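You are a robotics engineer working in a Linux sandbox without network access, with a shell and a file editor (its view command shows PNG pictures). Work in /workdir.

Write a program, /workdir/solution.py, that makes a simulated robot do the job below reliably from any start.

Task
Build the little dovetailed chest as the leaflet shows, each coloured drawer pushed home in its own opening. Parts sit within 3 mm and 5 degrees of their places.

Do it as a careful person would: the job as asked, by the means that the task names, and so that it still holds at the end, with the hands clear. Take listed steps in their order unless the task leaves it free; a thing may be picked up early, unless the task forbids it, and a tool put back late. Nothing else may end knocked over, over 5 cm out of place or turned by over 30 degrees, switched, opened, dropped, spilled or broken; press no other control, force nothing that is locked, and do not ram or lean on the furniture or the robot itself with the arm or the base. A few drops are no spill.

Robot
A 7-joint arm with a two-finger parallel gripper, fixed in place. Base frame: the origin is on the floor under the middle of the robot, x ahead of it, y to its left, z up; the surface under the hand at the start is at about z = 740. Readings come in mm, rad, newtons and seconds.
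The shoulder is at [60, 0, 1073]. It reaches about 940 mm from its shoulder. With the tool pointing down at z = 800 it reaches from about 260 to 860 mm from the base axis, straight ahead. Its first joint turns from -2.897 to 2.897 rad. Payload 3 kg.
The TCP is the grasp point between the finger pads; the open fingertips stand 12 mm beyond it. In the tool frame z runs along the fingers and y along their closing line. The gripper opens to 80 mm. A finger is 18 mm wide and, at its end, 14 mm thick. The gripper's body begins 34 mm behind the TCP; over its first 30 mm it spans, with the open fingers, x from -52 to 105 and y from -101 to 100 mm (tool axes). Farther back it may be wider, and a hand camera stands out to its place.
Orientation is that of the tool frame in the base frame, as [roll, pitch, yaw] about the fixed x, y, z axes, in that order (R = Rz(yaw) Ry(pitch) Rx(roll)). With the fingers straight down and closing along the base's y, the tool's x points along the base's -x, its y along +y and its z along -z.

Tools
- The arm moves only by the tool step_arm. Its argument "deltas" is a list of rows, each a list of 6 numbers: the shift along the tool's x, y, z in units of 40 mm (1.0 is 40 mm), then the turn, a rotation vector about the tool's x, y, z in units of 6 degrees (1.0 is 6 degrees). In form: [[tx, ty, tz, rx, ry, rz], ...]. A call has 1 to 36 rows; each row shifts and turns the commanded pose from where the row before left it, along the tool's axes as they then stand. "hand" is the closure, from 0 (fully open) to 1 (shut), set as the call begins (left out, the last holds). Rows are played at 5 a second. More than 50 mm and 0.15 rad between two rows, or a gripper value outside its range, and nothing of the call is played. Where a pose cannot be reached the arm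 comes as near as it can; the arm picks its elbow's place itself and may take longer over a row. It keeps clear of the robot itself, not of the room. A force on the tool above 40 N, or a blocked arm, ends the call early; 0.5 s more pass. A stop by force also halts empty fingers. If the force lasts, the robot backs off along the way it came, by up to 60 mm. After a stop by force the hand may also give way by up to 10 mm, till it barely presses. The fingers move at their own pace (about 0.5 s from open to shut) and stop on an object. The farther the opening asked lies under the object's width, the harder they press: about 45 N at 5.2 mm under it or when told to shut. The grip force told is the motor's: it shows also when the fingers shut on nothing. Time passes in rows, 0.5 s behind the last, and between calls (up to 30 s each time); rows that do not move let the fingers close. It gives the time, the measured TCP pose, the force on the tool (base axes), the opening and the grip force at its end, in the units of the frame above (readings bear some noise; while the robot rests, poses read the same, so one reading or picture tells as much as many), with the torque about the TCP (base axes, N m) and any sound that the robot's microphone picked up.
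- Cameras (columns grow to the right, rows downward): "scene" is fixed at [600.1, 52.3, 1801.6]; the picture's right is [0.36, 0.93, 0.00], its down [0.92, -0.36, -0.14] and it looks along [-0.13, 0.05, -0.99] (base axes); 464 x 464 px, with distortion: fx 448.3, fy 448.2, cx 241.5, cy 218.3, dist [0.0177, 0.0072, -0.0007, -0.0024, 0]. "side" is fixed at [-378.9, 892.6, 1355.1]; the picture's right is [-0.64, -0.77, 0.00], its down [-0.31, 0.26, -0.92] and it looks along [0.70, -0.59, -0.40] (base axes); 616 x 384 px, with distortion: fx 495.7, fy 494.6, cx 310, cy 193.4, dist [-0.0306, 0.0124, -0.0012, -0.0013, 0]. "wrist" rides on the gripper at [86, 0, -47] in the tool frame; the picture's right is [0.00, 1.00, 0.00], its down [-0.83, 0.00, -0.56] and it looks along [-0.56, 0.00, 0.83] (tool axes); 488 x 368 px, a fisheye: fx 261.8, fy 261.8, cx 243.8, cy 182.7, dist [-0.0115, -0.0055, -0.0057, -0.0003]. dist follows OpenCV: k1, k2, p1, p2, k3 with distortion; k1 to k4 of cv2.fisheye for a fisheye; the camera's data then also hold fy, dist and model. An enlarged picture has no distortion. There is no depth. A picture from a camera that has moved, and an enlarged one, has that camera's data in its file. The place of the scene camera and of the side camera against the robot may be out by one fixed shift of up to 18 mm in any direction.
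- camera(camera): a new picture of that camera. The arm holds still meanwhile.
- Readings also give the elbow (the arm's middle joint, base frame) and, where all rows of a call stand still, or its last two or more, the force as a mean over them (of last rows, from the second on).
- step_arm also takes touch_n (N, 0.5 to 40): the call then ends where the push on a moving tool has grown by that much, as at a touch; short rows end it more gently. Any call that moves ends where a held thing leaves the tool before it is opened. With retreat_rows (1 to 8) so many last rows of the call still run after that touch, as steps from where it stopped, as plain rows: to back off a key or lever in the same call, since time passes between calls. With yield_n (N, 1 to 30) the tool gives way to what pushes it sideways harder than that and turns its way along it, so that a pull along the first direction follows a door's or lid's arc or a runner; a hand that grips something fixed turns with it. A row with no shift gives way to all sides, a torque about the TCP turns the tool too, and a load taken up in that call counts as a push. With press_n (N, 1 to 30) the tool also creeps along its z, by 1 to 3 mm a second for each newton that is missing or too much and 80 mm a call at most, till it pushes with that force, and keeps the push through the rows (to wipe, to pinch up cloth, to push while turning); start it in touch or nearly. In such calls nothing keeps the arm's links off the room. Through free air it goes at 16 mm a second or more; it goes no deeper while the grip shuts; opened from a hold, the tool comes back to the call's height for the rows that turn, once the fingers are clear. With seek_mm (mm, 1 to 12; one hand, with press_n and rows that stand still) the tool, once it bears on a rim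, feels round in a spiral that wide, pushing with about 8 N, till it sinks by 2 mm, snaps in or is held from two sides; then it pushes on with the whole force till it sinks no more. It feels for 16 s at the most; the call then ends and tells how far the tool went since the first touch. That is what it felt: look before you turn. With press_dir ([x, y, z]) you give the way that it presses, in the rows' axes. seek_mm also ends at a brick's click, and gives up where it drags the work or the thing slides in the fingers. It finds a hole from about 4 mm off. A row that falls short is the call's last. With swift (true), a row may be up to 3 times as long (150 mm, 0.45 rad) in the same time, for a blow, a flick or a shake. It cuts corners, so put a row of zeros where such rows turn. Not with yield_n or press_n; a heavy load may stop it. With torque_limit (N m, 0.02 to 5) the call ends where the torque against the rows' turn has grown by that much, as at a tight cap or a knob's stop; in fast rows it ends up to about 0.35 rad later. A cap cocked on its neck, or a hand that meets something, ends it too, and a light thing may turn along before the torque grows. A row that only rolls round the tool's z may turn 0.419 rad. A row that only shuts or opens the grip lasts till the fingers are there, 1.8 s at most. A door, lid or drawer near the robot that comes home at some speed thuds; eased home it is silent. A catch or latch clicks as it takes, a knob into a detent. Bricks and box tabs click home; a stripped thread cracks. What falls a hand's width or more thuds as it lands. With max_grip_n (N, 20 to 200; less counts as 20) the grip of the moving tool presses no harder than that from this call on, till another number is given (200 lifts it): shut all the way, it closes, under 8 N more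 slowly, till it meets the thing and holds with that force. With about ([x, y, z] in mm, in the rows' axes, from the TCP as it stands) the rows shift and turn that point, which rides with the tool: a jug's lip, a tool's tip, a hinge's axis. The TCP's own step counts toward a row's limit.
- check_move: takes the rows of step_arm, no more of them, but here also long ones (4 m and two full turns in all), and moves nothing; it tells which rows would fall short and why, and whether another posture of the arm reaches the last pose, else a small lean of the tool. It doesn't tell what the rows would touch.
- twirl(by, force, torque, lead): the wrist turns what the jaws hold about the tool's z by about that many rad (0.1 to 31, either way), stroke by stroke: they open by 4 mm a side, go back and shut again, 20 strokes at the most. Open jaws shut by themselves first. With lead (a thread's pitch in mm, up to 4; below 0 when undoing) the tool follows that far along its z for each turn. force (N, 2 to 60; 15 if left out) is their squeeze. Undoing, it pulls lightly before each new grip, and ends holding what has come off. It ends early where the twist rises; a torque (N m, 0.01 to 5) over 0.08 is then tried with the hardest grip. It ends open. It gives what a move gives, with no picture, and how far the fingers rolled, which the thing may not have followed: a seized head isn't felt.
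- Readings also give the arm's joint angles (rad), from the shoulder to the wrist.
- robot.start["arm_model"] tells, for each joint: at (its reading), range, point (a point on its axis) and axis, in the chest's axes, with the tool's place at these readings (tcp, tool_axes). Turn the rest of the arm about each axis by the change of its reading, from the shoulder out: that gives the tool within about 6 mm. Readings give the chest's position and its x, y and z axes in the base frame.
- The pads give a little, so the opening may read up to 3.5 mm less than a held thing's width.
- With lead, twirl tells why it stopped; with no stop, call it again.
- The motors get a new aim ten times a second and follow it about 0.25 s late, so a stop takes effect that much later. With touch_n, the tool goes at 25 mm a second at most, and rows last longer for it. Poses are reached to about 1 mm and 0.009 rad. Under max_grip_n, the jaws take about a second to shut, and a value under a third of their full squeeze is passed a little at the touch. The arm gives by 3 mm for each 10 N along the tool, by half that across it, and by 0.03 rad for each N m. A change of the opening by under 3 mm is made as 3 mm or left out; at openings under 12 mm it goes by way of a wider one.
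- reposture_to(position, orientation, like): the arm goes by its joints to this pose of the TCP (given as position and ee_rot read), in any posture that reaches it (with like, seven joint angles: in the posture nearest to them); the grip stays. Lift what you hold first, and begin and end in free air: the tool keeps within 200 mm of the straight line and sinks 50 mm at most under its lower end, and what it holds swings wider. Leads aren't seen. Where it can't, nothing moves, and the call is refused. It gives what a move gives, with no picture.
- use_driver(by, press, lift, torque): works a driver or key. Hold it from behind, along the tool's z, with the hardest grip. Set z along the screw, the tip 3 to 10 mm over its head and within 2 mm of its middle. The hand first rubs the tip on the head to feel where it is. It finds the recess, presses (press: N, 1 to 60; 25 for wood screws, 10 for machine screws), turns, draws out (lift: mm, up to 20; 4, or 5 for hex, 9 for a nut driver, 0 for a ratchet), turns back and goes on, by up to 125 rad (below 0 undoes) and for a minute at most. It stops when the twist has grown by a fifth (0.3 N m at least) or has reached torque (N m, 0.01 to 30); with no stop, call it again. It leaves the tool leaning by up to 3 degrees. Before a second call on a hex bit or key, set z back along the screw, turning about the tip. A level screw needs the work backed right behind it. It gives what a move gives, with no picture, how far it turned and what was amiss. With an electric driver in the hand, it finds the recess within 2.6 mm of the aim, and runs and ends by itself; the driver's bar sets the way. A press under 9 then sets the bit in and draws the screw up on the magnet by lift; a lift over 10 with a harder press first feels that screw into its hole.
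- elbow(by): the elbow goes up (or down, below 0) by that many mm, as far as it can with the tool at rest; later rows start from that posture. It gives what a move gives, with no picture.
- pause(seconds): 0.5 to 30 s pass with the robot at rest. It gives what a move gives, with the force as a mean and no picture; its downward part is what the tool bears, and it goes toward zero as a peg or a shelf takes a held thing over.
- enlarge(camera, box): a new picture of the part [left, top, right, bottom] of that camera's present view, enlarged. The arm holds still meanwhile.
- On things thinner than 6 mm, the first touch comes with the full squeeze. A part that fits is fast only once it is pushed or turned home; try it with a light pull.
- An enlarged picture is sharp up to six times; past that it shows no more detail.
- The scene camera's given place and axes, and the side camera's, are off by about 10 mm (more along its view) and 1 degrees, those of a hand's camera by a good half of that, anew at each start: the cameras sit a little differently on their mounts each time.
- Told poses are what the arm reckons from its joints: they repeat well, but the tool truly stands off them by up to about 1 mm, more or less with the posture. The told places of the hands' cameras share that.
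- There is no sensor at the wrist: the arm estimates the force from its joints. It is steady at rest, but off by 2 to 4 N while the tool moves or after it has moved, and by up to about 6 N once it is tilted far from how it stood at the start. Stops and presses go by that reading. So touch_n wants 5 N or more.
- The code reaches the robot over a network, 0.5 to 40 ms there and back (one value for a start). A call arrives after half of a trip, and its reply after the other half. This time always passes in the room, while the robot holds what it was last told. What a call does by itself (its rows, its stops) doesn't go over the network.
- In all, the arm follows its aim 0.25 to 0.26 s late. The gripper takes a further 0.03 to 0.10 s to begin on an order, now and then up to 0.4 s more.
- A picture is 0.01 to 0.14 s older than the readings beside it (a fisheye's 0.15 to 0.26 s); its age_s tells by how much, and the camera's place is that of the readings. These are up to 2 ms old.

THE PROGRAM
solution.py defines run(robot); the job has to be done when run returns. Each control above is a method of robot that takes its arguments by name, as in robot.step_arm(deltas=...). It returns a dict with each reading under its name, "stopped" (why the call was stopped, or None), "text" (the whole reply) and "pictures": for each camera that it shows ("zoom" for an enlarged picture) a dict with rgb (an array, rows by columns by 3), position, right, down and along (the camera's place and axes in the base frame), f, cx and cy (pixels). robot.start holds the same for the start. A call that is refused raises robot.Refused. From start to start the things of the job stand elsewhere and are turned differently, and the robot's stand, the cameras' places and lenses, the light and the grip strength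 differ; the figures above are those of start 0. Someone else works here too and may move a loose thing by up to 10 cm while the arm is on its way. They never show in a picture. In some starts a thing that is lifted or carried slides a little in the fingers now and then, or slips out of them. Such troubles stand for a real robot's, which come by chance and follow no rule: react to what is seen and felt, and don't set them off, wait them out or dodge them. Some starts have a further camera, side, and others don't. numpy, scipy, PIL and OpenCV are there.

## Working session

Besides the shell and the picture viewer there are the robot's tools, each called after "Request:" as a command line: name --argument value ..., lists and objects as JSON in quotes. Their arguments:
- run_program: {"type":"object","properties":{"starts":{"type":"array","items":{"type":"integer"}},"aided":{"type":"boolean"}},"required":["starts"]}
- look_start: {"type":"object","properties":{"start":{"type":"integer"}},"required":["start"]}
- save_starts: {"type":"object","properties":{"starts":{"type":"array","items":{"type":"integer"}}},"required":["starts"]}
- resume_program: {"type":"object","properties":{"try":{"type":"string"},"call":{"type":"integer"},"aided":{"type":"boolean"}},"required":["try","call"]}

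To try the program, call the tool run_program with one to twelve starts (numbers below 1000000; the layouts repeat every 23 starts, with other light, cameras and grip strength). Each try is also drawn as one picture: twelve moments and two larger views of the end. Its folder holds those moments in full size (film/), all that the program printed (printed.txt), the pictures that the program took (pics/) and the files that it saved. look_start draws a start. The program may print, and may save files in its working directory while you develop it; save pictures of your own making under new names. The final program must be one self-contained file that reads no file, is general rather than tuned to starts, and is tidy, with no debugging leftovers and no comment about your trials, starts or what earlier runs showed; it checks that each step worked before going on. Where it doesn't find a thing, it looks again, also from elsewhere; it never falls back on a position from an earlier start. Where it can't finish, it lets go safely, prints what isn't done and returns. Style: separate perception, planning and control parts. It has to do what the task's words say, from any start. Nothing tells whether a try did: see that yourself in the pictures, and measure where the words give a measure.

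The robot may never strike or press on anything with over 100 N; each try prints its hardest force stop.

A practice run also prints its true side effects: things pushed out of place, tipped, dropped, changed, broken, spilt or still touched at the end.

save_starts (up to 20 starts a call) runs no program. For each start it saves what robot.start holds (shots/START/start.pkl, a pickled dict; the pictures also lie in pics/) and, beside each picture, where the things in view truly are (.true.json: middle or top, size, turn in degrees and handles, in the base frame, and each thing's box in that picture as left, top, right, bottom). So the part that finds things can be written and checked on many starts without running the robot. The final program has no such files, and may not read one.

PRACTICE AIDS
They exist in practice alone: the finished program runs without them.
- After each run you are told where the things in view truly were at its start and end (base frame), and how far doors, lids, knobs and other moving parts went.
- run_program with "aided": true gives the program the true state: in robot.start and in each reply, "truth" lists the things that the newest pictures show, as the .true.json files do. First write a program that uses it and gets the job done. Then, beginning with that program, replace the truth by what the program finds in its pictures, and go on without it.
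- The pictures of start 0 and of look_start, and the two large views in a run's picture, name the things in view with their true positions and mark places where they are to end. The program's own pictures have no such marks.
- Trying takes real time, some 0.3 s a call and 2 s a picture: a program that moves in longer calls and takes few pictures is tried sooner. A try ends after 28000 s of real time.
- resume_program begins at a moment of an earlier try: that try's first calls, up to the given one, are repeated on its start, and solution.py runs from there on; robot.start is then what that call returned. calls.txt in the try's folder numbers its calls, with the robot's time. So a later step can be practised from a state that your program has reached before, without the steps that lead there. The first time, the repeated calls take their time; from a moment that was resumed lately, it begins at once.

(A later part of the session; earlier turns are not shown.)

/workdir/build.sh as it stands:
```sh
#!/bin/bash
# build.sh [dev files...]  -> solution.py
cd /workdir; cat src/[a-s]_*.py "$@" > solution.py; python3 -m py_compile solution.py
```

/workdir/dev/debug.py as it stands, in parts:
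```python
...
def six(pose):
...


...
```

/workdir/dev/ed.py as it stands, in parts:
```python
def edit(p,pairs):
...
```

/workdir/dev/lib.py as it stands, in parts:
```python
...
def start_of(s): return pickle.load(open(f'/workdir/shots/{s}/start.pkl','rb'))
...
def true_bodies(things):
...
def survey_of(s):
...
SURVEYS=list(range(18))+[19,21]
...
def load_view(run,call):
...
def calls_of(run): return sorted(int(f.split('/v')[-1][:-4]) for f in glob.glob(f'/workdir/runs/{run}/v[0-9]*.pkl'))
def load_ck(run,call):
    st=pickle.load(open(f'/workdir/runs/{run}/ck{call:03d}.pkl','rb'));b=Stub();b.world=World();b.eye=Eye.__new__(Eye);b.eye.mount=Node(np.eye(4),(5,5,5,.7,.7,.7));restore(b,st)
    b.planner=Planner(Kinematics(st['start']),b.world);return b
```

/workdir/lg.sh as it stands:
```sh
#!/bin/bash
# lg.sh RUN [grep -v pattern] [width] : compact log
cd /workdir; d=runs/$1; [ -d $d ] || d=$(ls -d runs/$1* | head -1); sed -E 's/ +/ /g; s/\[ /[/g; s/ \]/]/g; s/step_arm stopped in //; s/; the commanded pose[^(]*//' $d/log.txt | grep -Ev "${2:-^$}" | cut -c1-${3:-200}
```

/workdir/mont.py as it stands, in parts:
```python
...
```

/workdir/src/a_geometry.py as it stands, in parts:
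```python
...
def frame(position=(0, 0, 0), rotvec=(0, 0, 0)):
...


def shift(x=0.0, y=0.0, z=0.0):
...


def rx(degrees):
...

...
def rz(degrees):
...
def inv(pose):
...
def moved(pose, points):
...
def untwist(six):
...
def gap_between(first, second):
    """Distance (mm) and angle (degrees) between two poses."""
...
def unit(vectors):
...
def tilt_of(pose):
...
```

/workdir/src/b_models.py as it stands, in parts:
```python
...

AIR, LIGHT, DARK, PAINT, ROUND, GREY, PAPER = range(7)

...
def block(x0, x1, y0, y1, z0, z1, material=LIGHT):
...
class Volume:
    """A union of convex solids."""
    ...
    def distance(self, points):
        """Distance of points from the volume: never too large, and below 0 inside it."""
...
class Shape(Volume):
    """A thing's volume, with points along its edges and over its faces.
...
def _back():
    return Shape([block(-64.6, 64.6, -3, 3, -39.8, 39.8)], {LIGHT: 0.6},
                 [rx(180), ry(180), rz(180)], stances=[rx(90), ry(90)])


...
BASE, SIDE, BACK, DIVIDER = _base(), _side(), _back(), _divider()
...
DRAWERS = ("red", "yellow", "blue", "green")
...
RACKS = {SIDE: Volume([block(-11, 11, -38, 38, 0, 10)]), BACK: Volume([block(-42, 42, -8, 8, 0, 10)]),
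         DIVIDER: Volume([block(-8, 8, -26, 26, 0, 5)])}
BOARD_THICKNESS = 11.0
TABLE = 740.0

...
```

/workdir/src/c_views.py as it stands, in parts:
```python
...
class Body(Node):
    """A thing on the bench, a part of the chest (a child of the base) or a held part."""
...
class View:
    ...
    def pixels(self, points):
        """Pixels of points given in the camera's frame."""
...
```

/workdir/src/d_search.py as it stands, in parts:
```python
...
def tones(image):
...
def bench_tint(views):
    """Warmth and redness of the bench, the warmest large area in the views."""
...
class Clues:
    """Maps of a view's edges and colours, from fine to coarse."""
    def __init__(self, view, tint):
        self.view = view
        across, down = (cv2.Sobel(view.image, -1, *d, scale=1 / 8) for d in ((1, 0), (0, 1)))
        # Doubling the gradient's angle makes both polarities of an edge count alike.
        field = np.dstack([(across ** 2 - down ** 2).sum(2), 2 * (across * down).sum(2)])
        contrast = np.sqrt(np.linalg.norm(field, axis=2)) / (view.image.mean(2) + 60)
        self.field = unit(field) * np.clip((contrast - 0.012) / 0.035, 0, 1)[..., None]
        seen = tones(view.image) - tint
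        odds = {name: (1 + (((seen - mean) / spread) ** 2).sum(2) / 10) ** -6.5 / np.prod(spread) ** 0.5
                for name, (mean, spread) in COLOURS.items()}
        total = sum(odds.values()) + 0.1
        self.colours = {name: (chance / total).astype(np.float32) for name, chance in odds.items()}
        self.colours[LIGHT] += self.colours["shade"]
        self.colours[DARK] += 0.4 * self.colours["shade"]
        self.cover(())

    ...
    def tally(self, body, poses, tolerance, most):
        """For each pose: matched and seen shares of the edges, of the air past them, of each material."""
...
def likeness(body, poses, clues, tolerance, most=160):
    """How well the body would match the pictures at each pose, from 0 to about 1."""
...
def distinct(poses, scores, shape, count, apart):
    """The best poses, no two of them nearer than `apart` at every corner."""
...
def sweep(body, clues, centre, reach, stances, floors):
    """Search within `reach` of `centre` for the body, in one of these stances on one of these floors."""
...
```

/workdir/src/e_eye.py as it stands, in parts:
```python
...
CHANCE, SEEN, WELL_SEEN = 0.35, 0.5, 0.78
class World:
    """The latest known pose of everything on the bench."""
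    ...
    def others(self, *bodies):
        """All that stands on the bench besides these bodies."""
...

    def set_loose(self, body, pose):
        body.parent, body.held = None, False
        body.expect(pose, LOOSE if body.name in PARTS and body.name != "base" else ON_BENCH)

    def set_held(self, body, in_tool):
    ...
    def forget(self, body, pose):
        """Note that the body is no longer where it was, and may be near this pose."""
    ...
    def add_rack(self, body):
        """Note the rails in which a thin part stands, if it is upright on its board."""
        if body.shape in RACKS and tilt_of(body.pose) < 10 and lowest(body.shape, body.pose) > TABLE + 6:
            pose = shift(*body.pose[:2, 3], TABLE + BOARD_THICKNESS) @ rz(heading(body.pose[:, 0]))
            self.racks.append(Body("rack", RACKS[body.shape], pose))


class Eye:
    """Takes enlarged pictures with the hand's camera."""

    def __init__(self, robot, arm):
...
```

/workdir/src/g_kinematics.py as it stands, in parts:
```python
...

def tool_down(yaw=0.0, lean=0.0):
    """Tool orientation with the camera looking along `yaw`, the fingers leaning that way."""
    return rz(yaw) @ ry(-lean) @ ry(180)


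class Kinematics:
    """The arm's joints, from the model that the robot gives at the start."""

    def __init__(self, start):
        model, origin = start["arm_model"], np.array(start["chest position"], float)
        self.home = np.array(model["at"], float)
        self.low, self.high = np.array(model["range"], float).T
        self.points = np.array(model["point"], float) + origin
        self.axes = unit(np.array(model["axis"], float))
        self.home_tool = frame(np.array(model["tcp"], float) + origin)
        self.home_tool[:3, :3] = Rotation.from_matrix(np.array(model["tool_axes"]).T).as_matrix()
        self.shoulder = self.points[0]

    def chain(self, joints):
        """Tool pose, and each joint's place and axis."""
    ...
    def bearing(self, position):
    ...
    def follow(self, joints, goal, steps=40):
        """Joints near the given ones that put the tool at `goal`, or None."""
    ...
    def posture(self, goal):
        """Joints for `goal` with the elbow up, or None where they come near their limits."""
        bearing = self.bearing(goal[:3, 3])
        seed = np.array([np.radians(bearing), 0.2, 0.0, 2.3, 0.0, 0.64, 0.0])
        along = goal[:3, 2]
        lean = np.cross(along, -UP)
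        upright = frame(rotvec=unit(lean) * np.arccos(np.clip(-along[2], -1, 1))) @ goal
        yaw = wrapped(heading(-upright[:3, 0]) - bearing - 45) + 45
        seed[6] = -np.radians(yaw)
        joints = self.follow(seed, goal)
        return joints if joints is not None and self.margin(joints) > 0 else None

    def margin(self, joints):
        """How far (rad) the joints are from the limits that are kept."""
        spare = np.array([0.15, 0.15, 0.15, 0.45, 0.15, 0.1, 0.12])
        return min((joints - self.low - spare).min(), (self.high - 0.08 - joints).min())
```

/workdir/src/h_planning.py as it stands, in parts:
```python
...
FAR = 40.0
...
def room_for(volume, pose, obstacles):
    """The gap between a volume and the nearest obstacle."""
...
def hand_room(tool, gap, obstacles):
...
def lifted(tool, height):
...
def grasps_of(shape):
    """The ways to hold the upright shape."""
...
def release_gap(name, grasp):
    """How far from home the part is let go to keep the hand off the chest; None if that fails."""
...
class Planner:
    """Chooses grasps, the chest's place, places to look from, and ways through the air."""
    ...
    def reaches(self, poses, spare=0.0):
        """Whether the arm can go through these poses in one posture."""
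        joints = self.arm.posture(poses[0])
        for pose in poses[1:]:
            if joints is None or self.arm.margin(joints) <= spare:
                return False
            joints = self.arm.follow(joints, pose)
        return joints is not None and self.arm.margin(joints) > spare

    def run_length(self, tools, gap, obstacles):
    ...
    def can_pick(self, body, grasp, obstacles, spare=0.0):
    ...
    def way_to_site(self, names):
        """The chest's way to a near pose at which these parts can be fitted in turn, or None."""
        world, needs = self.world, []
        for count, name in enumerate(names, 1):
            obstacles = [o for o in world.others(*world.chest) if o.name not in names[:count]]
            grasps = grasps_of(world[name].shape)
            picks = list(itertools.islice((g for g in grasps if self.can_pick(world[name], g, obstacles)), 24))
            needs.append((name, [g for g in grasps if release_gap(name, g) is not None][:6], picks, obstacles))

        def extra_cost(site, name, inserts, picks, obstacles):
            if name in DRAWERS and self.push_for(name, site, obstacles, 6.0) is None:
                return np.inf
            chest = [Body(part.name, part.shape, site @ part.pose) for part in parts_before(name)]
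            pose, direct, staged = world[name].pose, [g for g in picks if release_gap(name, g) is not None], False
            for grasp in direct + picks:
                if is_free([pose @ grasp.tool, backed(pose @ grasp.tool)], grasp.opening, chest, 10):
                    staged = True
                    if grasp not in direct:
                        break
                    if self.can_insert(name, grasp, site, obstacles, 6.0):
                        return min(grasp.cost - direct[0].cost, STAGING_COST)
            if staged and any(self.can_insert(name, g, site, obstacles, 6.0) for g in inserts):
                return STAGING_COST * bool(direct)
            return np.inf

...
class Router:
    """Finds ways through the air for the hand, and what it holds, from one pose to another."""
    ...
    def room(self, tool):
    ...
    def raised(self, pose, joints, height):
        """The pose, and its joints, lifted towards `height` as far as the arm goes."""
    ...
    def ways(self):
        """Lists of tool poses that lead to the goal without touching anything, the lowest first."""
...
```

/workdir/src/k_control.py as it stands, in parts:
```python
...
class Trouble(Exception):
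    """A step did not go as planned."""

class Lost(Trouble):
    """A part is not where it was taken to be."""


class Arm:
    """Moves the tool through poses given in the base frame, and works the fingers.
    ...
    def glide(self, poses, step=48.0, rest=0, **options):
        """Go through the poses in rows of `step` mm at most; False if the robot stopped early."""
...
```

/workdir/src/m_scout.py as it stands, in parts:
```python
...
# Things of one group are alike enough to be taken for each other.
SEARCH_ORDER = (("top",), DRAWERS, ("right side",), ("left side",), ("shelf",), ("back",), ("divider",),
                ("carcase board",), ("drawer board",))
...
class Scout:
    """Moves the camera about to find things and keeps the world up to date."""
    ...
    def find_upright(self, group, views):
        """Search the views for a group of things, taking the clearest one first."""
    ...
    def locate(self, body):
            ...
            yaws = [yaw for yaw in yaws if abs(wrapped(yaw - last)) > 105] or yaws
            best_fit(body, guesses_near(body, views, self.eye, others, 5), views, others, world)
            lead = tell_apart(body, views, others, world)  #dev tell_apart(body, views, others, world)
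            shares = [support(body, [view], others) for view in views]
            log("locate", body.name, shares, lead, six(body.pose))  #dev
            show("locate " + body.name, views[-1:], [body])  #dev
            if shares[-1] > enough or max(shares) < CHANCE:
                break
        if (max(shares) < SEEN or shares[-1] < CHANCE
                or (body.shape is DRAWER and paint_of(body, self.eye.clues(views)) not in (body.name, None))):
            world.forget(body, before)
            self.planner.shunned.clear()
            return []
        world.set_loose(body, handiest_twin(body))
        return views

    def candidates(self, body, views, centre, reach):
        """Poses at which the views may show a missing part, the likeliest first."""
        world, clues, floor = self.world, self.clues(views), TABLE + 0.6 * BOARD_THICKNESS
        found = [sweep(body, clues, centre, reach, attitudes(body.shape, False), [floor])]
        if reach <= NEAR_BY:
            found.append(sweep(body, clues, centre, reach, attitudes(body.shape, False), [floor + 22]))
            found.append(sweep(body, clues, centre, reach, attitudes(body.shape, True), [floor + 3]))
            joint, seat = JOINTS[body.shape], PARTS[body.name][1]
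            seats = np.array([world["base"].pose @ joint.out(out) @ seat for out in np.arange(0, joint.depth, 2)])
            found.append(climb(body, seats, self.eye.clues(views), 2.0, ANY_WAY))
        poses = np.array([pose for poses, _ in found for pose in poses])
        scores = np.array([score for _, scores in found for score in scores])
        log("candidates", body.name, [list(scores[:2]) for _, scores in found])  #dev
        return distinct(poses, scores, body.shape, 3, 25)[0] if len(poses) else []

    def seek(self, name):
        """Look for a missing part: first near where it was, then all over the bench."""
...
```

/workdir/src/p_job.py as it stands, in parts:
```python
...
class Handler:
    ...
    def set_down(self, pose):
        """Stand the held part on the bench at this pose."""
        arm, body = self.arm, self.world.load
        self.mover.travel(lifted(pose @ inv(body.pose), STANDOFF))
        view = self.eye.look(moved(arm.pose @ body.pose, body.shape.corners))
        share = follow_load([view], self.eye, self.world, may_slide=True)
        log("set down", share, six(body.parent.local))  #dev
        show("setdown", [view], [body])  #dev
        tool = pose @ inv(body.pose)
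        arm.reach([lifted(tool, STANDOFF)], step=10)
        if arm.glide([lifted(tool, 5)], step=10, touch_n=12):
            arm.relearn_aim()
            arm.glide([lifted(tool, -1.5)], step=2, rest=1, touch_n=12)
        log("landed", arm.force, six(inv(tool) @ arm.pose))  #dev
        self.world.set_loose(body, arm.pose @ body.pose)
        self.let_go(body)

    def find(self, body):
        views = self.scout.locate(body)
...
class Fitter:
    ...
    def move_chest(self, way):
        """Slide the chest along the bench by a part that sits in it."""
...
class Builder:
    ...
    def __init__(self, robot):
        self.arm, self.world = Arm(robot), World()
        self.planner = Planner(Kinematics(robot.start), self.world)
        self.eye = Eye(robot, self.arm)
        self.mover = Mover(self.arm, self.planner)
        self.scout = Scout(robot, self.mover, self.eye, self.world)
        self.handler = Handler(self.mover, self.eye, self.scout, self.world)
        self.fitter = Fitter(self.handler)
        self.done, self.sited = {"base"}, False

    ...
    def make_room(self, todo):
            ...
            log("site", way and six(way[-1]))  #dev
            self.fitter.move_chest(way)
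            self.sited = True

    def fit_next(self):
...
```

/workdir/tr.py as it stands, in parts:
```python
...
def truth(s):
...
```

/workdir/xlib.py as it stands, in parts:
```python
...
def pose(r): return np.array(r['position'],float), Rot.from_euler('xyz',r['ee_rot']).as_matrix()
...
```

```bash
cd /workdir && ./lg.sh 026_start0 'watch|line up|slide|probe|entered|paint|calib|inspect|find|gone|checkpoint|check chest' 170 | sed -n '/INJECT back/,$p' | head -40; ls runs/026_start0 | grep seek
```

```text
[179 348s] INJECT back (578.10 210.60 885.60) 0.00
[179 352s] STOPPED step_arm injected drop (-1.10 -0.50 -0.20)
[179 352s] TROUBLE the part has slipped out of the fingers
[194 388s] candidates back ((0.44 0.43) (0.39 0.39) (0.48 0.45) (0.15 0.12))
[196 410s] locate back (0.25) inf [732.82 185.63 800.98 2.34 6.89 -87.21]
[198 412s] locate back (0.32) inf [735.33 222.2 780.77 23.43 -16.75 94.35]
[200 414s] locate back (0.26) inf [732.51 213.85 802.95 29.61 -12.43 90.11]
[210 429s] candidates back ((0.52 0.51))
[212 446s] locate back (0.68) inf [761.77 270.58 746.25 66.53 68.01 66.67]
[214 454s] locate back (0.72 0.51) inf [765.88 266.36 742.03 68.26 71.5 72.52]
[216 460s] locate back (0.73) inf [765.54 264.93 743.62 66.8 69.39 72.46]
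[216 460s] TROUBLE the back cannot be gripped
[227 487s] locate back (0.67) inf [767.98 263.7 741.44 64.93 68.44 67.9]
[230 498s] locate back (0.68 0.46) inf [773.1 276.11 734.54 65.39 68.58 69.66]
[230 498s] TROUBLE the back cannot be gripped
[242 527s] locate back (0.74) inf [772.31 271.9 731.24 69.77 68.52 79.58]
[244 535s] locate back (0.67 0.28) inf [769.19 268.34 736.02 67.89 70.38 71.77]
[246 539s] locate back (0.68 0.30 0.27) inf [769.38 267.64 736.61 66.96 69.54 71.96]
[246 539s] TROUBLE the back is not where it was
[261 574s] candidates back ((0.44 0.43) (0.44 0.44) (0.49 0.48) (0.00 0.00))
[263 592s] locate back (0.39) inf [628.61 318.82 781.61 22.12 16.76 87.49]
[265 599s] locate back (0.50 0.26) inf [626.16 300.19 784.89 21.48 26.36 88.66]
[267 602s] locate back (0.52 0.41 0.39) inf [627.06 286.26 786.88 22.97 25.48 88.19]
[269 605s] locate back (0.58) inf [632.85 274.4 786.51 14.47 20.58 86.05]
[271 611s] locate back (0.57 0.24) inf [632.64 273.81 786.76 14.32 20.63 85.88]
[273 614s] locate back (0.37 0.12 0.55) inf [629.29 261.07 787.13 24.36 28.29 87.97]
[273 614s] TROUBLE the back cannot be gripped
[284 642s] locate back (0.45) inf [634.51 262.35 795.54 23.94 30.65 84.16]
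[286 648s] locate back (0.45 0.13) inf [634.51 262.31 795.64 23.94 30.58 84.21]
[288 651s] locate back (0.23 0.20 0.55) inf [634.26 261.1 795.15 23.1 28.56 88.21]
[288 651s] TROUBLE the back cannot be gripped
[299 678s] locate back (0.44) inf [638.88 266.53 793.51 31.57 37.29 82.57]
[301 684s] locate back (0.45 0.11) inf [638.93 266.28 793.64 31.39 37.25 82.54]
[303 688s] locate back (0.44 0.11 0.19) inf [638.91 266.24 793.72 31.27 37.21 82.5]
[303 688s] TROUBLE the back is not where it was
[318 724s] candidates back ((0.44 0.43) (0.45 0.44) (0.44 0.43) (0.09 0.09))
[320 747s] locate back (0.46) inf [721.15 217.56 830.73 -69.97 59.81 66.68]
[322 753s] locate back (0.50 0.17) inf [721.11 217.68 830.43 -70.37 60.17 66.53]
[324 757s] locate back (0.35 0.24 0.19) inf [720.4 217.65 830.31 -71.92 59.78 68.6]
[326 760s] locate back (0.31) inf [729.18 229.03 788.43 3.82 -1.25 93.98]
o077_seek.jpg
o194_seek.jpg
o196_seek.jpg
o198_seek.jpg
o210_seek.jpg
o261_seek.jpg
o318_seek.jpg
o324_seek.jpg
o326_seek.jpg
o342_seek.jpg
o344_seek.jpg
o350_seek.jpg
```

```bash
cd /workdir && python3 -c "
import cv2
im=cv2.imread('runs/026_start0/o194_seek.jpg');print(im.shape)
cv2.imwrite('v/a.png',cv2.resize(im,None,fx=1600/im.shape[1],fy=1600/im.shape[1],interpolation=cv2.INTER_AREA))"
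```

```text
(976, 2928, 3)
```

View /workdir/v/a.png

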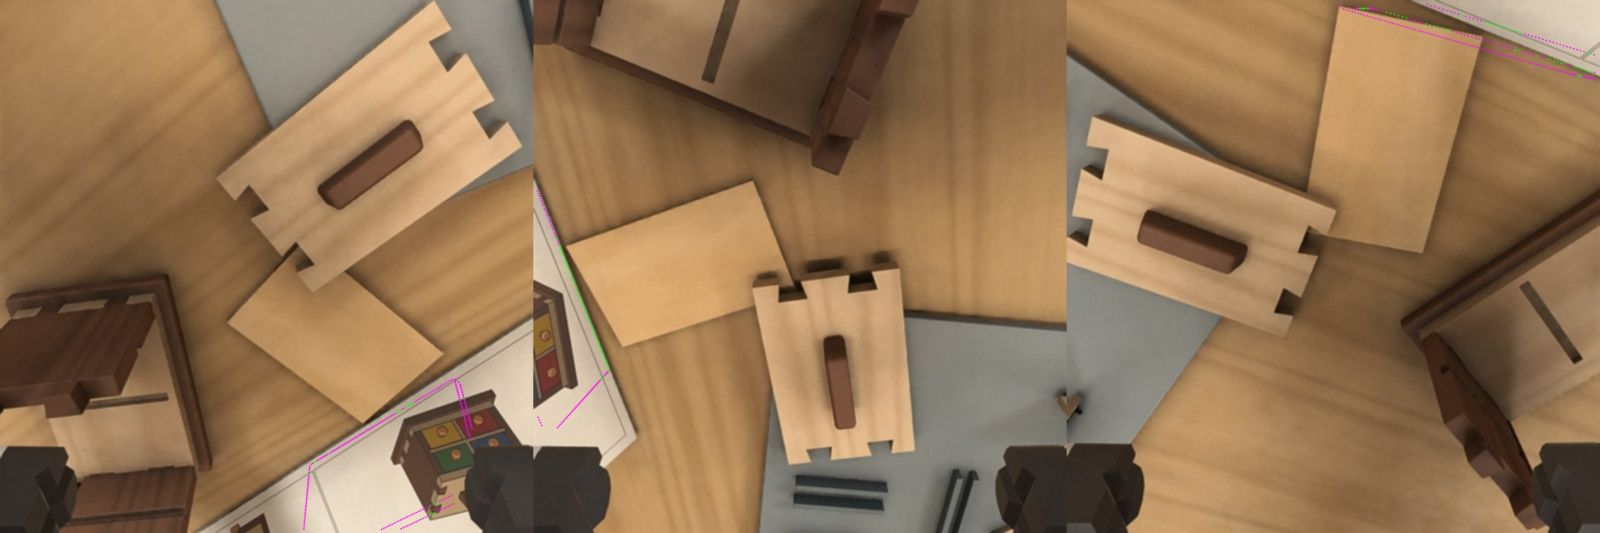

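```bash
cd /workdir && cat > dev/t23.py <<'E'
exec(open('dev/lib.py').read())
run='026_start0'
cs=[c for c in calls_of(run) if 186<c<=194];print(cs)
V=[load_view(run,c) for c in cs];w,eye=V[-1][1:];views=[v[0] for v in V]
for v in views: v.mount=eye.mount
clues=eye.clues(views,[b for b in w.bodies.values() if not b.name.endswith('board')])
body=Body('back',BACK,np.eye(4))
best=max(((likeness(body,(shift(655,209,743)@rz(a)@rx(90))[None],clues,3.)[0],a) for a in range(0,180,2)));print(best)
P=shift(655,209,743)@rz(best[1])@rx(90)
for tol in (6,3,1.5):
  for c in clues: print(tol,c.tally(body,P[None],tol,160)[0].ravel())
for v,c in zip(views,clues):
  u=v.pixels(moved(inv(v.camera),P[None,:3,3]))[0].astype(int)
  print(tones(v.image)[u[1]-3:u[1]+3,u[0]-3:u[0]+3].mean((0,1))-eye.tint,{k:round(float(m[u[1],u[0]]),2) for k,m in c.colours.items() if m[u[1],u[0]]>.02})
print(w.last_seen, eye.tint)
for n in ('leaflet',): print(six(w[n].pose))
E
python3 dev/t23.py; grep -i -A12 'truly' runs/026_start0/printed.txt | head -5; ls runs/026_start0 | grep -v '^[ovc].*[0-9]' 
```

```text
[188, 190, 192, 194]
(np.float64(0.3493803803379699), 10)
6 [0.39 0.44 0.1  0.34 0.05 0.16]
6 [ 0.76  0.82 -0.04  0.5   0.19  0.92]
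6 [ 0.8   0.93 -0.    0.55  0.21  0.96]
6 [0.78 0.93 0.15 0.6  0.22 0.95]
3 [0.38 0.43 0.1  0.35 0.05 0.15]
3 [ 0.8   0.84 -0.03  0.52  0.18  0.92]
3 [0.85 0.93 0.01 0.55 0.21 0.95]
3 [0.83 0.93 0.18 0.59 0.21 0.94]
1.5 [0.39 0.42 0.1  0.35 0.05 0.15]
1.5 [ 0.8   0.85 -0.01  0.53  0.18  0.93]
1.5 [ 0.87  0.93 -0.02  0.56  0.2   0.94]
1.5 [0.84 0.93 0.17 0.56 0.2  0.94]
[-0.17  0.17  4.46] {1: 0.02, 2: 0.92}
[ 0.03 -0.    4.97] {'bench': 0.92, 1: 0.08}
[0.01 0.   5.11] {'bench': 0.91, 1: 0.09}
[0.01 0.01 5.  ] {'bench': 0.85, 1: 0.14, 'shade': 0.02}
{} [ 0.63 -0.05  0.  ]
[833.8  139.06 872.5    0.     0.   -87.69]
calls.txt
film
film.png
log.txt
pics
printed.txt
solution.py
```

```bash
cd /workdir && ./lg.sh 026_start3 'watch|line up|slide|probe|entered|paint|calib|inspect|find|gone|checkpoint|check chest' 190 | sed -n '/INJECT back/,$p' | head -42; python3 - <<'E'
exec(open('dev/lib.py').read())
import glob
b=load_ck('026_start3',sorted(int(f[-7:-4]) for f in glob.glob('runs/026_start3/ck*'))[-1])
K=b.planner.arm
t,p,a=K.chain(K.home);print(moved(inv(t),p));print(a@t[:3,:3]);print(K.low,K.high)
print(six(b.world['leaflet'].pose))
E
```

```text
[164 303s] INJECT back (209.90 542.10 946.80) 0.00
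[164 306s] STOPPED step_arm injected drop (-0.30 -0.90 0.10)
[164 306s] TROUBLE the part has slipped out of the fingers
[178 333s] candidates back ((0.54 0.54) (0.53 0.39) (0.63 0.60) (0.12 0.12))
[180 354s] locate back (0.81) inf [169.04 553.55 759.68 81.59 -6.15 -7.01]
[182 361s] locate back (0.81 0.71) inf [168.51 553.26 759.8 81.53 -6.12 -7.06]
[188 377s] candidates divider ((0.84 0.77) (0.69 0.63) (0.86 0.84) (0.04 0.04))
[190 392s] locate divider (0.76) 16.26 [139.85 485.69 757.2 -93.2 41.7 104.14]
[192 396s] locate divider (0.80 0.85) 31.40 [139.84 485.5 757.03 39.01 90.63 -35.98]
[194 399s] locate back (0.87) inf [168.42 553.56 759.85 81.59 -6.16 -7.]
[196 407s] locate back (0.86 0.94) inf [168.58 553.4 759.85 81.45 -6.07 -7.]
[196 407s] stage back 79.60 [45. 14.68 0.] 37.83 [651.28 428.82 743. 62.21 79.3 79.3]
[200 422s] hover back 0.91 (0.22 0.06)
[204 426s] grip back 78.20 [0.7 -1.1 -0.5]
[208 439s] set down 0.80 [-0.21 -0.06 -0.01 0.29 0.16 -0.37]
[211 443s] landed [-0.5 -0.3 3.3] [-0.03 0.64 0.39 -0.27 -0.25 0.09]
[216 450s] locate back (0.82) inf [651.82 429.44 742.73 62.29 79.12 79.21]
[218 455s] locate back (0.82 0.91) inf [651.54 429.52 742.9 62.39 79.15 79.22]
[218 455s] stage back 79.60 [0. 13.06 -0.] 45.00 [321.28 698.82 804.6 -118.58 16.9 118.58]
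[222 466s] hover back 0.94 (0.15 0.04)
[227 471s] grip back 78.50 [-0.8 0. 2.]
[230 480s] set down 0.84 [0.28 0.02 0.18 0.3 0.14 -0.29]
[232 483s] STOPPED row 3: the arm was blocked (forearm on something outside)(1.20 -0.80 0.70)
[232 483s] landed [1.2 -0.8 0.7] [-28.61 1.16 -18.62 0.4 -1.09 -0.17]
[237 492s] locate back (0.36) inf [317.33 704.63 838.23 -117.92 30.54 128.76]
[239 498s] locate back (0.35 0.18) inf [313.49 694.49 838.15 -113.01 30.94 119.56]
[239 498s] TROUBLE the back is not where it was
[254 539s] candidates back ((0.40 0.37) (0.33 0.30) (0.42 0.40) (0.00 0.00))
[256 557s] locate back (0.94) inf [328.16 744.06 791.68 99.31 -93.32 -101.73]
[259 567s] locate back (0.92 0.81) inf [327.84 743.86 791.62 99.27 -93.41 -101.63]
[261 569s] locate back (0.81) inf [327.74 743.65 791.06 99.31 -93.59 -101.46]
[263 574s] locate back (0.82 0.78) inf [327.82 743.86 791.28 99.27 -93.58 -101.48]
[263 574s] stage back 79.60 [0. 13.18 0.] 16.19 [171.34 578.81 815.6 -100.02 42.71 100.02]
[266 580s] hover back 0.90 (0.40 0.17)
[278 590s] grip back 78.20 [-0.6 0.5 1.7]
[279 591s] fell short True (233.12 53.37) [1.33 1.19 -0.09 0.79 -0.2 1.24 0.41]
[281 596s] fell short True (321.20 86.90) [1.19 -0.19 0.04 2.1 0.01 1.23 -0.79]
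[283 598s] fell short True (321.11 86.90) [1.19 -0.18 0.04 2.1 0.01 1.23 -0.79]
[287 602s] fell short True (339.65 86.90) [1.18 -0.19 0.04 2.06 0.01 1.28 -0.79]
[289 604s] fell short True (339.65 86.90) [1.18 -0.19 0.04 2.06 0.01 1.28 -0.79]
[291 606s] fell short True (339.65 86.90) [1.18 -0.19 0.04 2.06 0.01 1.28 -0.79]
[295 610s] fell short True (358.04 86.90) [1.18 -0.2 0.05 2.01 0.01 1.33 -0.79]
[[ 397.71 -227.05  -82.6 ]
 [ 397.71 -227.05  -82.6 ]
 [ 440.45 -251.42 -394.71]
 [ 369.64 -211.02 -407.6 ]
 [  76.46  -43.57 -207.02]
 [  76.46  -43.57 -207.02]
 [  -0.02    0.01 -100.  ]]
[[-0.    0.   -1.  ]
 [ 0.49  0.87 -0.  ]
 [ 0.14 -0.08 -0.99]
 [ 0.5   0.87  0.  ]
 [-0.64  0.36  0.68]
 [ 0.5   0.87 -0.  ]
 [-0.   -0.    1.  ]]
[-2.86 -1.73 -2.86  0.1  -2.86 -0.58 -3.65] [2.86 1.73 2.86 3.04 2.86 3.12 2.08]
[490.3  718.09 872.5    0.     0.   -48.64]
```

```bash
cd /workdir && grep -E '^ *(23[12])\b' runs/026_start3/calls.txt | cut -c1-300; python3 - <<'E'
exec(open('dev/lib.py').read())
b=load_ck('026_start3',164)
K=b.planner.arm;L=b.world['leaflet']
v,w,e=load_view('026_start3',230)
P=untwist(np.r_[321.28,698.82,804.6,np.radians([-118.58,16.9,118.58])])
tool=P@inv(w['back'].pose)@untwist(np.r_[-28.61,1.16,-18.62,0,0,0])
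j=K.posture(tool);print(j,six(tool));t,p,a=K.chain(j);print(p)
for s in np.linspace(0,1,6):
  q=p[3]+(p[4]-p[3])*s
  print(s,q,[round(float(L.shape.distance(moved(inv(L.pose),(q+k*a[5])[None]))[0])) for k in (-70,0,70)])
print(hand_room(tool,80,[L]))
tool=P@inv(w['back'].pose);j=K.posture(tool);t,p,a=K.chain(j);print(L.shape.distance(moved(inv(L.pose),np.linspace(p[3],p[4],6))))
E
```

```text
231 480.7 s step_arm
232 482.9 s step_arm
[ 1.07  0.82  0.17  1.86  0.05 -0.32 -0.21] [318.55 693.58 837.84 -84.05 112.    34.87]
[[  59.9     0.   1073.  ]
 [  59.9     0.   1073.  ]
 [ 172.11  203.11 1287.45]
 [ 186.38  258.29 1227.77]
 [ 242.59  499.76  923.21]
 [ 242.59  499.76  923.21]
 [ 298.73  625.6   908.51]]
0.0 [ 186.38  258.29 1227.77] [579, 609, 638]
0.2 [ 197.62  306.59 1166.86] [516, 545, 575]
0.4 [ 208.86  354.88 1105.95] [452, 482, 511]
0.6000000000000001 [ 220.1   403.18 1045.03] [389, 418, 448]
0.8 [231.35 451.47 984.12] [325, 355, 384]
1.0 [242.59 499.76 923.21] [262, 291, 321]
40.0
[590.13 528.28 466.43 404.58 342.73 280.88]
```

```bash
cd /workdir && python3 - <<'E'
exec(open('dev/lib.py').read())
b=load_ck('026_start3',164)
K=b.planner.arm
v,w,e=load_view('026_start3',230)
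P=untwist(np.r_[321.28,698.82,804.6,np.radians([-118.58,16.9,118.58])])
tool=P@inv(w['back'].pose)@untwist(np.r_[-28.61,1.16,-18.62,0,0,0])
j=K.posture(tool);t,p,a=K.chain(j)
F=frame(p[4]);F[:3,2]=unit(p[4]-p[2]*0-p[3]);F[:3,1]=a[5];F[:3,2]=a[4];F[:3,0]=np.cross(a[5],a[4]);print(F)
for o in w.others():
  pts=moved(o.pose,o.shape.wire);d=np.linalg.norm(pts-p[4],axis=1);i=d.argmin()
  if d[i]<200: print(o.name,d[i],pts[i],moved(inv(F),pts[i:i+1]))
E
```

```text
[[ -0.44  -0.9    0.06 242.59]
 [ -0.79   0.42   0.46 499.76]
 [ -0.43   0.15  -0.89 923.21]
 [  0.     0.     0.     1.  ]]
base 157.17580920299577 [244.34 499.   766.05] [[ 68.09 -25.5  139.35]]
top 189.81855263865032 [267.51 598.59 763.08] [[-19.13  -5.2  188.78]]
left side 149.15776904869247 [370.19 458.42 857.97] [[   4.87 -141.43   47.15]]
carcase board 177.61876876521788 [209.92 528.48 751.  ] [[ 66.53  15.38 163.97]]
right side 65.67834834434797 [241.82 493.19 857.87] [[ 33.89 -11.88  54.99]]
divider 176.08632049122681 [184.01 497.97 757.16] [[ 99.22  26.81 142.97]]
rack 193.79975016024233 [146.12 516.84 756.  ] [[101.51  68.47 150.21]]
```

```bash
cd /workdir && cat > dev/t24.py <<'E'
exec(open('dev/lib.py').read())
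b=load_ck('026_start3',164)
v,w,e=load_view('026_start3',266)
K=Kinematics(start_of(3))
body=w['back']
P=untwist(np.r_[171.34,578.81,815.6,np.radians([-100.02,42.71,100.02])])
j=np.array([1.33,1.19,-0.09,0.79,-0.2,1.24,0.41]);start=K.chain(j)[0]
tool0=lifted(start,-30);w.set_held(body,inv(tool0)@body.pose);print(six(inv(body.pose)))
goal=lifted(P@inv(body.pose),25);print(six(goal),tilt_of(goal),K.posture(goal),K.posture(lifted(goal,-25)))
R=Router(K,w,78,start,j,goal);print(R.room_at_ends,len(list(itertools.islice(R.ways(),1))))
f=K.posture(goal)
for h in (900,950,1000,1050): p,jj=R.raised(goal,f,h);print(h,p[2,3],jj,K.margin(jj),[round(R.room(lifted(goal,d)),1) for d in (0,20,40,60)]); p,jj=R.raised(start,j,h);print('  ',p[2,3],jj,K.margin(jj))
E
python3 dev/t24.py
```

```text
[-0.57 11.89 -2.24 86.65 28.68 29.34]
[164.3  568.97 841.17 -47.65 119.84  24.21] 52.94879681898319 None [ 2.56  1.09 -0.96  2.39  0.21 -0.37  1.14]
[6. 6.] 0Traceback (most recent call last):
  File "/workdir/dev/t24.py", line 12, in <module>
    for h in (900,950,1000,1050): p,jj=R.raised(goal,f,h);print(h,p[2,3],jj,K.margin(jj),[round(R.room(lifted(goal,d)),1) for d in (0,20,40,60)]); p,jj=R.raised(start,j,h);print('  ',p[2,3],jj,K.margin(jj))
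                                                                            ~~~~~~~~^^^^
  File "/workdir/src/g_kinematics.py", line 74, in margin
    return min((joints - self.low - spare).min(), (self.high - 0.08 - joints).min())
                ~~~~~~~^~~~~~~~~~
TypeError: unsupported operand type(s) for -: 'NoneType' and 'float'
```

```bash
cd /workdir && cp -r src bak/src_2240 && cat dev/ed.py && grep -n "material\|LIGHT" src/c_views.py; ls dev; grep -l survey_of dev/*.py
```

```text
def edit(p,pairs):
    s=open('/workdir/'+p).read()
    for a,b in pairs:
        assert s.count(a)==1,(p,a,s.count(a))
        s=s.replace(a,b)
    open('/workdir/'+p,'w').write(s)
def between(p,a,b,new):
    s=open('/workdir/'+p).read();i=s.index(a);j=s.index(b,i) if b else len(s)
    open('/workdir/'+p,'w').write(s[:i]+new+s[j:])
X0.npy
_resume.py
d_all.py
debug.py
ed.py
lib.py
m2.py
meas.py
s_capture.py
s_chk.py
s_fine.py
t1.py
t10.py
t11.py
t12.py
t13.py
t14.py
t15.py
t16.py
t17.py
t18.py
t19.py
t2.py
t20.py
t21.py
t22.py
t23.py
t24.py
t3.py
t4.py
t5.py
t6.py
t7.py
t8.py
t9.py
t_kin.py
worlds.pkl
x_collect.py
x_survey.py
dev/lib.py
dev/t2.py
```

```bash
cd /workdir && python3 - <<'E'
exec(open('dev/ed.py').read())
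edit('src/b_models.py',[
("AIR, LIGHT, DARK, PAINT, ROUND, GREY, PAPER = range(7)","AIR, LIGHT, DARK, PAINT, ROUND, GREY, PAPER, PLY = range(8)"),
("Shape([block(-64.6, 64.6, -3, 3, -39.8, 39.8)], {LIGHT: 0.6},","Shape([block(-64.6, 64.6, -3, 3, -39.8, 39.8, PLY)], {PLY: 0.6},"),
])
edit('src/d_search.py',[
("""        self.colours[DARK] += 0.4""","""        self.colours[PLY] = self.colours[LIGHT] + 0.7 * self.colours["bench"]
        self.colours[DARK] += 0.4"""),
])
edit('src/g_kinematics.py',[
('''def tool_down(''','''LINK_RADIUS = 76.0


def tool_down('''),
('''    """The arm's joints, from the model that the robot gives at the start."""

    def __init__(self, start):
''','''    """The arm's joints and links, from the model that the robot gives at the start."""

    def __init__(self, start, world):
        self.world = world
'''),
('''        return joints if joints is not None and self.margin(joints) > 0 else None
''','''        return joints if joints is not None and abs(joints[2]) < 0.7 and self.margin(joints) > 0 else None

    def link_room(self, joints):
        """The gap between the forearm and wrist, and what stands on the bench."""
        _, (*_, elbow, wrist, _, flange), axes = self.chain(joints)
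        points = wrist + np.array([45 * axes[5], -45 * axes[5], (elbow - wrist) / 4, (elbow - wrist) / 2])
        room = points[:, 2].min() - TABLE
        for body in self.world.others():
            shape = body.shape
            if np.linalg.norm(points - body.pose[:3, 3], axis=1).min() < shape.radius + LINK_RADIUS + 30:
                local = moved(inv(body.pose), points)
                outside = np.linalg.norm(local - np.clip(local, shape.low, shape.high), axis=1)
                room = min(room, np.maximum(outside, shape.distance(local)).min())
        return room - LINK_RADIUS
'''),
('''        """How far (rad) the joints are from the limits that are kept."""
        spare = np.array([0.15, 0.15, 0.15, 0.45, 0.15, 0.1, 0.12])
        return min((joints - self.low - spare).min(), (self.high - 0.08 - joints).min())
''','''        """How far the joints are from the limits that are kept (rad), or the links from things (dm)."""
        spare = np.array([0.15, 0.15, 0.15, 0.45, 0.15, 0.1, 0.12])
        return min((joints - self.low - spare).min(), (self.high - 0.08 - joints).min(), self.link_room(joints) / 100)
'''),
("_, (*_, elbow, wrist, _, flange), axes = self.chain(joints)","_, (*_, elbow, wrist, _, _), axes = self.chain(joints)"),
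])
edit('src/p_job.py',[("Planner(Kinematics(robot.start), self.world)","Planner(Kinematics(robot.start, self.world), self.world)")])
edit('dev/lib.py',[("Kinematics(st['start'])","Kinematics(st['start'],b.world)")])
edit('src/k_control.py',[('''class Lost(Trouble):
    """A part is not where it was taken to be."""


''','')])
E
cat > dev/t25.py <<'E'
exec(open('dev/lib.py').read())
run='026_start0'
cs=[c for c in calls_of(run) if 188<c<=194]
V=[load_view(run,c) for c in cs];w,eye=V[-1][1:];views=[v[0] for v in V]
for v in views: v.mount=eye.mount
sc=Scout.__new__(Scout);sc.world=w;sc.eye=eye
t=time.time()
for p in sc.candidates(Body('back',BACK,np.eye(4)),views,np.array([578.,210,765]),170): print(six(p))
print(time.time()-t)
for s in SURVEYS:
  st,views,m=survey_of(s);tint=bench_tint(views);T=true_bodies(truth(s)) if 0 else None
  clues=[Clues(v,tint) for v in views]
  K=Kinematics(st,World());scn=st['pictures']['scene'];o,a=np.array(scn['position']),np.array(scn['along']);mid=K.bearing(o+a*(TABLE-o[2])/a[2]);c=moved(shift(*K.shoulder[:2],0)@rz(mid),(560,0,TABLE))
  t=time.time();poses,scores=sweep(Body('back',BACK,np.eye(4)),clues,c,640,[np.eye(4)],[TABLE+7.7]);print(s,scores[:3],poses[0,:3,3],poses[1,:3,3],round(time.time()-t,1))
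E
python3 dev/t25.py; cat tr.py | head -20
```

```text
candidates back ((0.72 0.51) (0.50 0.49) (0.70 0.53) (0.17 0.14))
[655.03 209.41 742.9   87.84   7.81   8.98]
[721.15 187.58 802.75   9.67   7.47 -81.21]
[722.95 201.52 785.66  -7.05  -9.53  92.82]
21.16593074798584
0 [0.62 0.61 0.57] [485.86 445.29 789.89] [484.95 448.29 784.56] 2.9
1 [0.61 0.6  0.59] [366.46 458.55 791.93] [516.08 471.84 793.37] 2.8
2 [0.55 0.47 0.45] [ 28.82 747.39 795.7 ] [ 30.16 751.55 789.9 ] 3.1
3 [0.58 0.57 0.57] [ 89.   651.97 788.38] [ 88.21 650.69 790.92] 2.7
4 [0.54 0.54 0.52] [ 22.96 508.92 784.67] [ 15.81 514.76 787.66] 2.8
5 [0.55 0.54 0.51] [ 50.39 639.24 785.03] [ 49.66 639.73 786.58] 2.8
6 [0.71 0.7  0.69] [535.62 482.64 784.28] [535.29 482.3  783.  ] 2.7
7 [0.56 0.51 0.47] [537.31 458.23 792.16] [395.52 354.22 787.85] 2.9
8 [0.61 0.61 0.59] [111.85 683.06 787.59] [109.69 684.13 789.08] 2.6
9 [0.67 0.66 0.57] [ 53.42 637.   783.37] [ 54.59 633.13 789.67] 3.0
10 [0.58 0.56 0.53] [774.7   95.84 788.57] [779.71  98.06 781.51] 2.9
11 [0.64 0.5  0.49] [124.42 734.61 792.41] [ 45.64 570.97 791.82] 2.8
12 [0.62 0.59 0.53] [153.02 755.03 784.93] [152.15 752.36 789.51] 2.8
13 [0.59 0.57 0.57] [ 81.21 743.71 791.46] [ 79.61 745.05 789.47] 2.7
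14 [0.59 0.59 0.46] [328.78 564.5  788.93] [495.55 591.91 788.85] 2.8
15 [0.54 0.52 0.44] [477.34 520.94 789.91] [478.86 514.15 785.28] 2.8
16 [0.62 0.55 0.54] [614.88 439.38 797.21] [461.43 391.09 784.15] 2.7
17 [0.6  0.49 0.47] [461.65 600.55 788.89] [463.49 609.88 784.44] 2.8
19 [0.56 0.56 0.39] [454.93 386.2  785.35] [454.62 388.17 783.71] 2.7
21 [0.56 0.48 0.47] [ 47.33 723.63 797.11] [ 39.15 732.46 794.4 ] 2.7
import json,glob,sys,pickle
def truth(s):
    T={}
    for f in sorted(glob.glob(f'shots/{s}/pics/*.true.json')):
        for t in json.load(open(f))['things']:
            T[(t['name'],tuple(t['centre']))]=t
    return list(T.values())
if __name__=='__main__':
  for s in sys.argv[1:]:
    d=pickle.load(open(f'shots/{s}/start.pkl','rb'))
    print('---',s,d['position'],list(d['pictures']),d['chest position'], d['pictures']['scene']['position'],d['pictures']['scene']['rgb'].shape,d['pictures']['scene']['f'],d['pictures']['wrist']['rgb'].shape,d['pictures']['wrist']['f'])
    for t in sorted(truth(s),key=lambda t:t['name']):
        print('  %-20s'%t['name'],[int(x) for x in t['centre']],[int(x) for x in t['size']],t['yaw'],t['tilt'],t['foot_top_z'],{k:v for k,v in t.items() if k not in('name','centre','size','yaw','tilt','foot_top_z','box')} or '')
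```

```bash
cd /workdir && grep -n "PLY" src/*.py | cut -c1-140 && cat > dev/t26.py <<'E'
exec(open('dev/lib.py').read())
def log(*a): pass
for s in SURVEYS:
  st,views,m=survey_of(s);T=true_bodies(truth(s))
  w=World();eye=Eye.__new__(Eye);eye.mount=m;eye.tint=bench_tint(views)
  sc=Scout.__new__(Scout);sc.world=w;sc.eye=eye
  K=Kinematics(st,w);scn=st['pictures']['scene'];o,a=np.array(scn['position']),np.array(scn['along']);mid=K.bearing(o+a*(TABLE-o[2])/a[2]);sc.centre=moved(shift(*K.shoulder[:2],0)@rz(mid),(560,0,TABLE))
  for n,b in T.items():
    if n in ('leaflet','base','top','right side','left side','shelf')+DRAWERS: w.bodies[n]=b
  out=[]
  for mode in (0,1):
    clues=sc.clues(views)
    if mode:
      for c in clues: c.colours[PLY]=c.colours[LIGHT]
    poses,scores=sweep(Body('back',BACK,np.eye(4)),clues,sc.centre,640,[np.eye(4)],[TABLE+7.7])
    d=np.linalg.norm(poses[:,:2,3]-T['back'].pose[:2,3],axis=1) if 'back' in T else np.zeros(len(poses))
    out.append('%.2f/%.2f d=%.0f'%(scores[d<25].max() if (d<25).any() else 0,scores[d>=25].max() if (d>=25).any() else 0,d[0]))
  print(s,*out)
E
timeout 560 python3 dev/t26.py
```

```text
src/b_models.py:7:AIR, LIGHT, DARK, PAINT, ROUND, GREY, PAPER, PLY = range(8)
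src/b_models.py:190:    return Shape([block(-64.6, 64.6, -3, 3, -39.8, 39.8, PLY)], {PLY: 0.6},
src/d_search.py:70:        self.colours[PLY] = self.colours[LIGHT] + 0.7 * self.colours["bench"]
0 0.62/0.39 d=10 0.58/0.00 d=7
1 0.61/0.52 d=17 0.51/0.45 d=14
2 0.54/0.45 d=2 0.00/0.45 d=595
3 0.56/0.54 d=2 0.37/0.44 d=167
4 0.46/0.57 d=178 0.00/0.47 d=178
5 0.64/0.59 d=4 0.57/0.48 d=6
6 0.71/0.53 d=4 0.67/0.00 d=4
7 0.55/0.57 d=169 0.00/0.52 d=169
8 0.58/0.57 d=7 0.00/0.50 d=169
9 0.58/0.50 d=16 0.42/0.39 d=17
10 0.57/0.60 d=173 0.41/0.37 d=9
11 0.64/0.50 d=2 0.49/0.46 d=2
12 0.65/0.55 d=10 0.00/0.49 d=436
13 0.63/0.58 d=8 0.46/0.31 d=7
14 0.58/0.53 d=10 0.46/0.40 d=9
15 0.56/0.00 d=12 0.44/0.44 d=9
16 0.62/0.51 d=4 0.00/0.44 d=546
17 0.59/0.56 d=4 0.47/0.44 d=4
19 0.57/0.40 d=9 0.52/0.37 d=7
21 0.51/0.40 d=2 0.36/0.34 d=2
```

```bash
cd /workdir && python3 - <<'E'
s=open('dev/t26.py').read()
s=s.replace("  out=[]\n","""  out=[]
  sc.find_upright(['divider'],views);out.append('div d=%.0f |'%(gap_between(w['divider'].pose,T['divider'].pose)[0] if 'divider' in T else -1))
""").replace("c.colours[PLY]=c.colours[LIGHT]","c.colours[PLY]=c.colours['bench']+0.5*c.colours[LIGHT]+0.5*c.colours['shade']")
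open('dev/t26.py','w').write(s)
E
timeout 570 python3 dev/t26.py
```

```text
0 div d=6 | 0.62/0.39 d=10 0.00/0.41 d=302
1 div d=9 | 0.61/0.52 d=18 0.64/0.00 d=16
2 div d=4 | 0.54/0.45 d=2 0.50/0.40 d=4
3 div d=6 | 0.57/0.54 d=5 0.63/0.00 d=5
4 div d=8 | 0.46/0.57 d=178 0.50/0.54 d=179
5 div d=8 | 0.64/0.60 d=4 0.55/0.49 d=3
6 div d=4 | 0.71/0.53 d=4 0.51/0.47 d=2
7 div d=6 | 0.56/0.56 d=168 0.58/0.52 d=2
8 div d=11 | 0.58/0.57 d=7 0.62/0.54 d=9
9 div d=13 | 0.58/0.50 d=16 0.52/0.52 d=273
10 div d=8 | 0.57/0.51 d=12 0.57/0.55 d=10
11 div d=1 | 0.64/0.50 d=2 0.59/0.51 d=2
12 div d=11 | 0.65/0.55 d=10 0.66/0.00 d=11
13 div d=5 | 0.63/0.58 d=8 0.63/0.51 d=8
14 div d=12 | 0.59/0.52 d=10 0.59/0.50 d=10
15 div d=12 | 0.56/0.00 d=12 0.55/0.42 d=16
16 div d=5 | 0.62/0.51 d=4 0.61/0.46 d=0
17 div d=7 | 0.59/0.56 d=3 0.56/0.57 d=551
19 div d=3 | 0.57/0.40 d=9 0.45/0.41 d=8
21 div d=6 | 0.51/0.40 d=2 0.47/0.44 d=2
```

```bash
cd /workdir && python3 - <<'E'
exec(open('dev/ed.py').read())
edit('src/m_scout.py',[
('("shelf",), ("back",), ("divider",),','("shelf",), ("divider",), ("back",),'),
('''        if (max(shares) < SEEN or shares[-1] < CHANCE
''','''        if (max(shares) < SEEN or shares[-1] < CHANCE or not world.has_place_for(body.shape, body.pose)
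'''),
('''        poses = np.array([pose for poses, _ in found for pose in poses])
        scores = np.array([score for _, scores in found for score in scores])
        log("candidates", body.name, [list(scores[:2]) for _, scores in found])  #dev
        return distinct(poses, scores, body.shape, 3, 25)[0] if len(poses) else []
''','''        log("candidates", body.name, [list(scores[:2]) for _, scores in found])  #dev
        found = [entry for result in found for entry in zip(*result) if world.has_place_for(body.shape, entry[0])]
        return distinct(*map(np.array, zip(*found)), body.shape, 3, 25)[0] if found else []
'''),
])
edit('src/e_eye.py',[
('''    def set_loose(self, body, pose):''','''    def has_place_for(self, shape, pose):
        """Whether a part could lie so, without being deep in the bench or in the leaflet."""
        points, leaflet = moved(pose, shape.corners), self.bodies.get("leaflet")
        sunk = leaflet and leaflet.shape.distance(moved(inv(leaflet.pose), points)).min() < -15
        return not sunk and points[:, 2].min() > TABLE - 10

    def set_loose(self, body, pose):'''),
('''            self.racks.append(Body("rack", RACKS[body.shape], pose))
''','''            self.racks.append(Body("rack", RACKS[body.shape], pose))

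    def add_snag(self, pose):
        """Note a place on the bench where something unseen is in the way."""
        self.racks.append(Body("rack", SNAG, shift(*pose[:2, 3], TABLE)))
'''),
])
edit('src/b_models.py',[('BOARD_THICKNESS = 11.0\n','SNAG = Volume([block(-25, 25, -25, 25, 0, 20)])\nBOARD_THICKNESS = 11.0\n')])
edit('src/h_planning.py',[
('''            joints = self.arm.follow(joints, pose)
        return joints is not None and self.arm.margin(joints) > spare
''','''            joints = self.arm.follow(joints, pose)
        return joints is not None and self.arm.margin(joints) > spare and self.arm.posture(poses[-1]) is not None
'''),
('''            grasps = grasps_of(world[name].shape)
            picks = list(itertools.islice((g for g in grasps if self.can_pick(world[name], g, obstacles)), 24))
''','''            body, grasps = world[name], grasps_of(world[name].shape)
            picks = list(itertools.islice((g for g in grasps if self.can_pick(body, g, obstacles)), 24))
'''),
('''            pose, direct, staged = world[name].pose, [g for g in picks if release_gap(name, g) is not None], False
''','''            pose, direct = world[name].pose, [g for g in picks if release_gap(name, g) is not None]
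            # A part that no plain grasp serves has fallen; it needs room for any other.
            staged = not picks and room_for(world[name].shape, pose, chest) > 0.9 * FAR
'''),
])
edit('src/p_job.py',[
('''            arm.glide([lifted(tool, -1.5)], step=2, rest=1, touch_n=12)
        log("landed", arm.force, six(inv(tool) @ arm.pose))  #dev
''','''            arm.glide([lifted(tool, -1.5)], step=2, rest=1, touch_n=12)
        log("landed", arm.force, six(inv(tool) @ arm.pose))  #dev
        if arm.pose[2, 3] > tool[2, 3] + 6:
            self.world.add_snag(pose)
            raise Trouble(f"the {body.name} met something before it was down")
'''),
('''            self.fitter.move_chest(way)
            self.sited = True
''','''            self.fitter.move_chest(way)
            self.sited = way is not None
'''),
('''        planner.shunned.clear()
        raise Trouble(f"the {body.name} cannot be gripped")
''','''        planner.shunned.clear()
        world.forget(body, body.pose)
        raise Trouble(f"the {body.name} cannot be gripped")
'''),
])
E
sed -n 1,60p src/a_geometry.py | grep -n "^def \|^import\|^from"
```

```text
6:import itertools
7:from collections import Counter
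8:from contextlib import suppress
9:from dataclasses import dataclass, replace
10:from functools import lru_cache
12:import cv2
13:import numpy as np
14:from scipy.spatial import ConvexHull
15:from scipy.spatial.transform import Rotation
25:def frame(position=(0, 0, 0), rotvec=(0, 0, 0)):
32:def shift(x=0.0, y=0.0, z=0.0):
38:def rx(degrees):
42:def ry(degrees):
46:def rz(degrees):
50:def inv(pose):
57:def moved(pose, points):
```

```bash
cd /workdir && ./build.sh dev/debug.py && cat > sm.sh <<'E'
#!/bin/bash
# sm.sh NNN : one-screen summary of a run
cd /workdir; for d in $(ls -d runs/$1_* | sort -V); do echo "== $d $(tail -1 $d/log.txt)"; ./lg.sh ${d#runs/} '^$' ${2:-130} | grep -E "${3:-TROUBLE|INJECT|stage|Error|fell short|SOUND|blocked|left the tool}" | head -${4:-14}; done
E
chmod +x sm.sh
```

```text
(no output)
```

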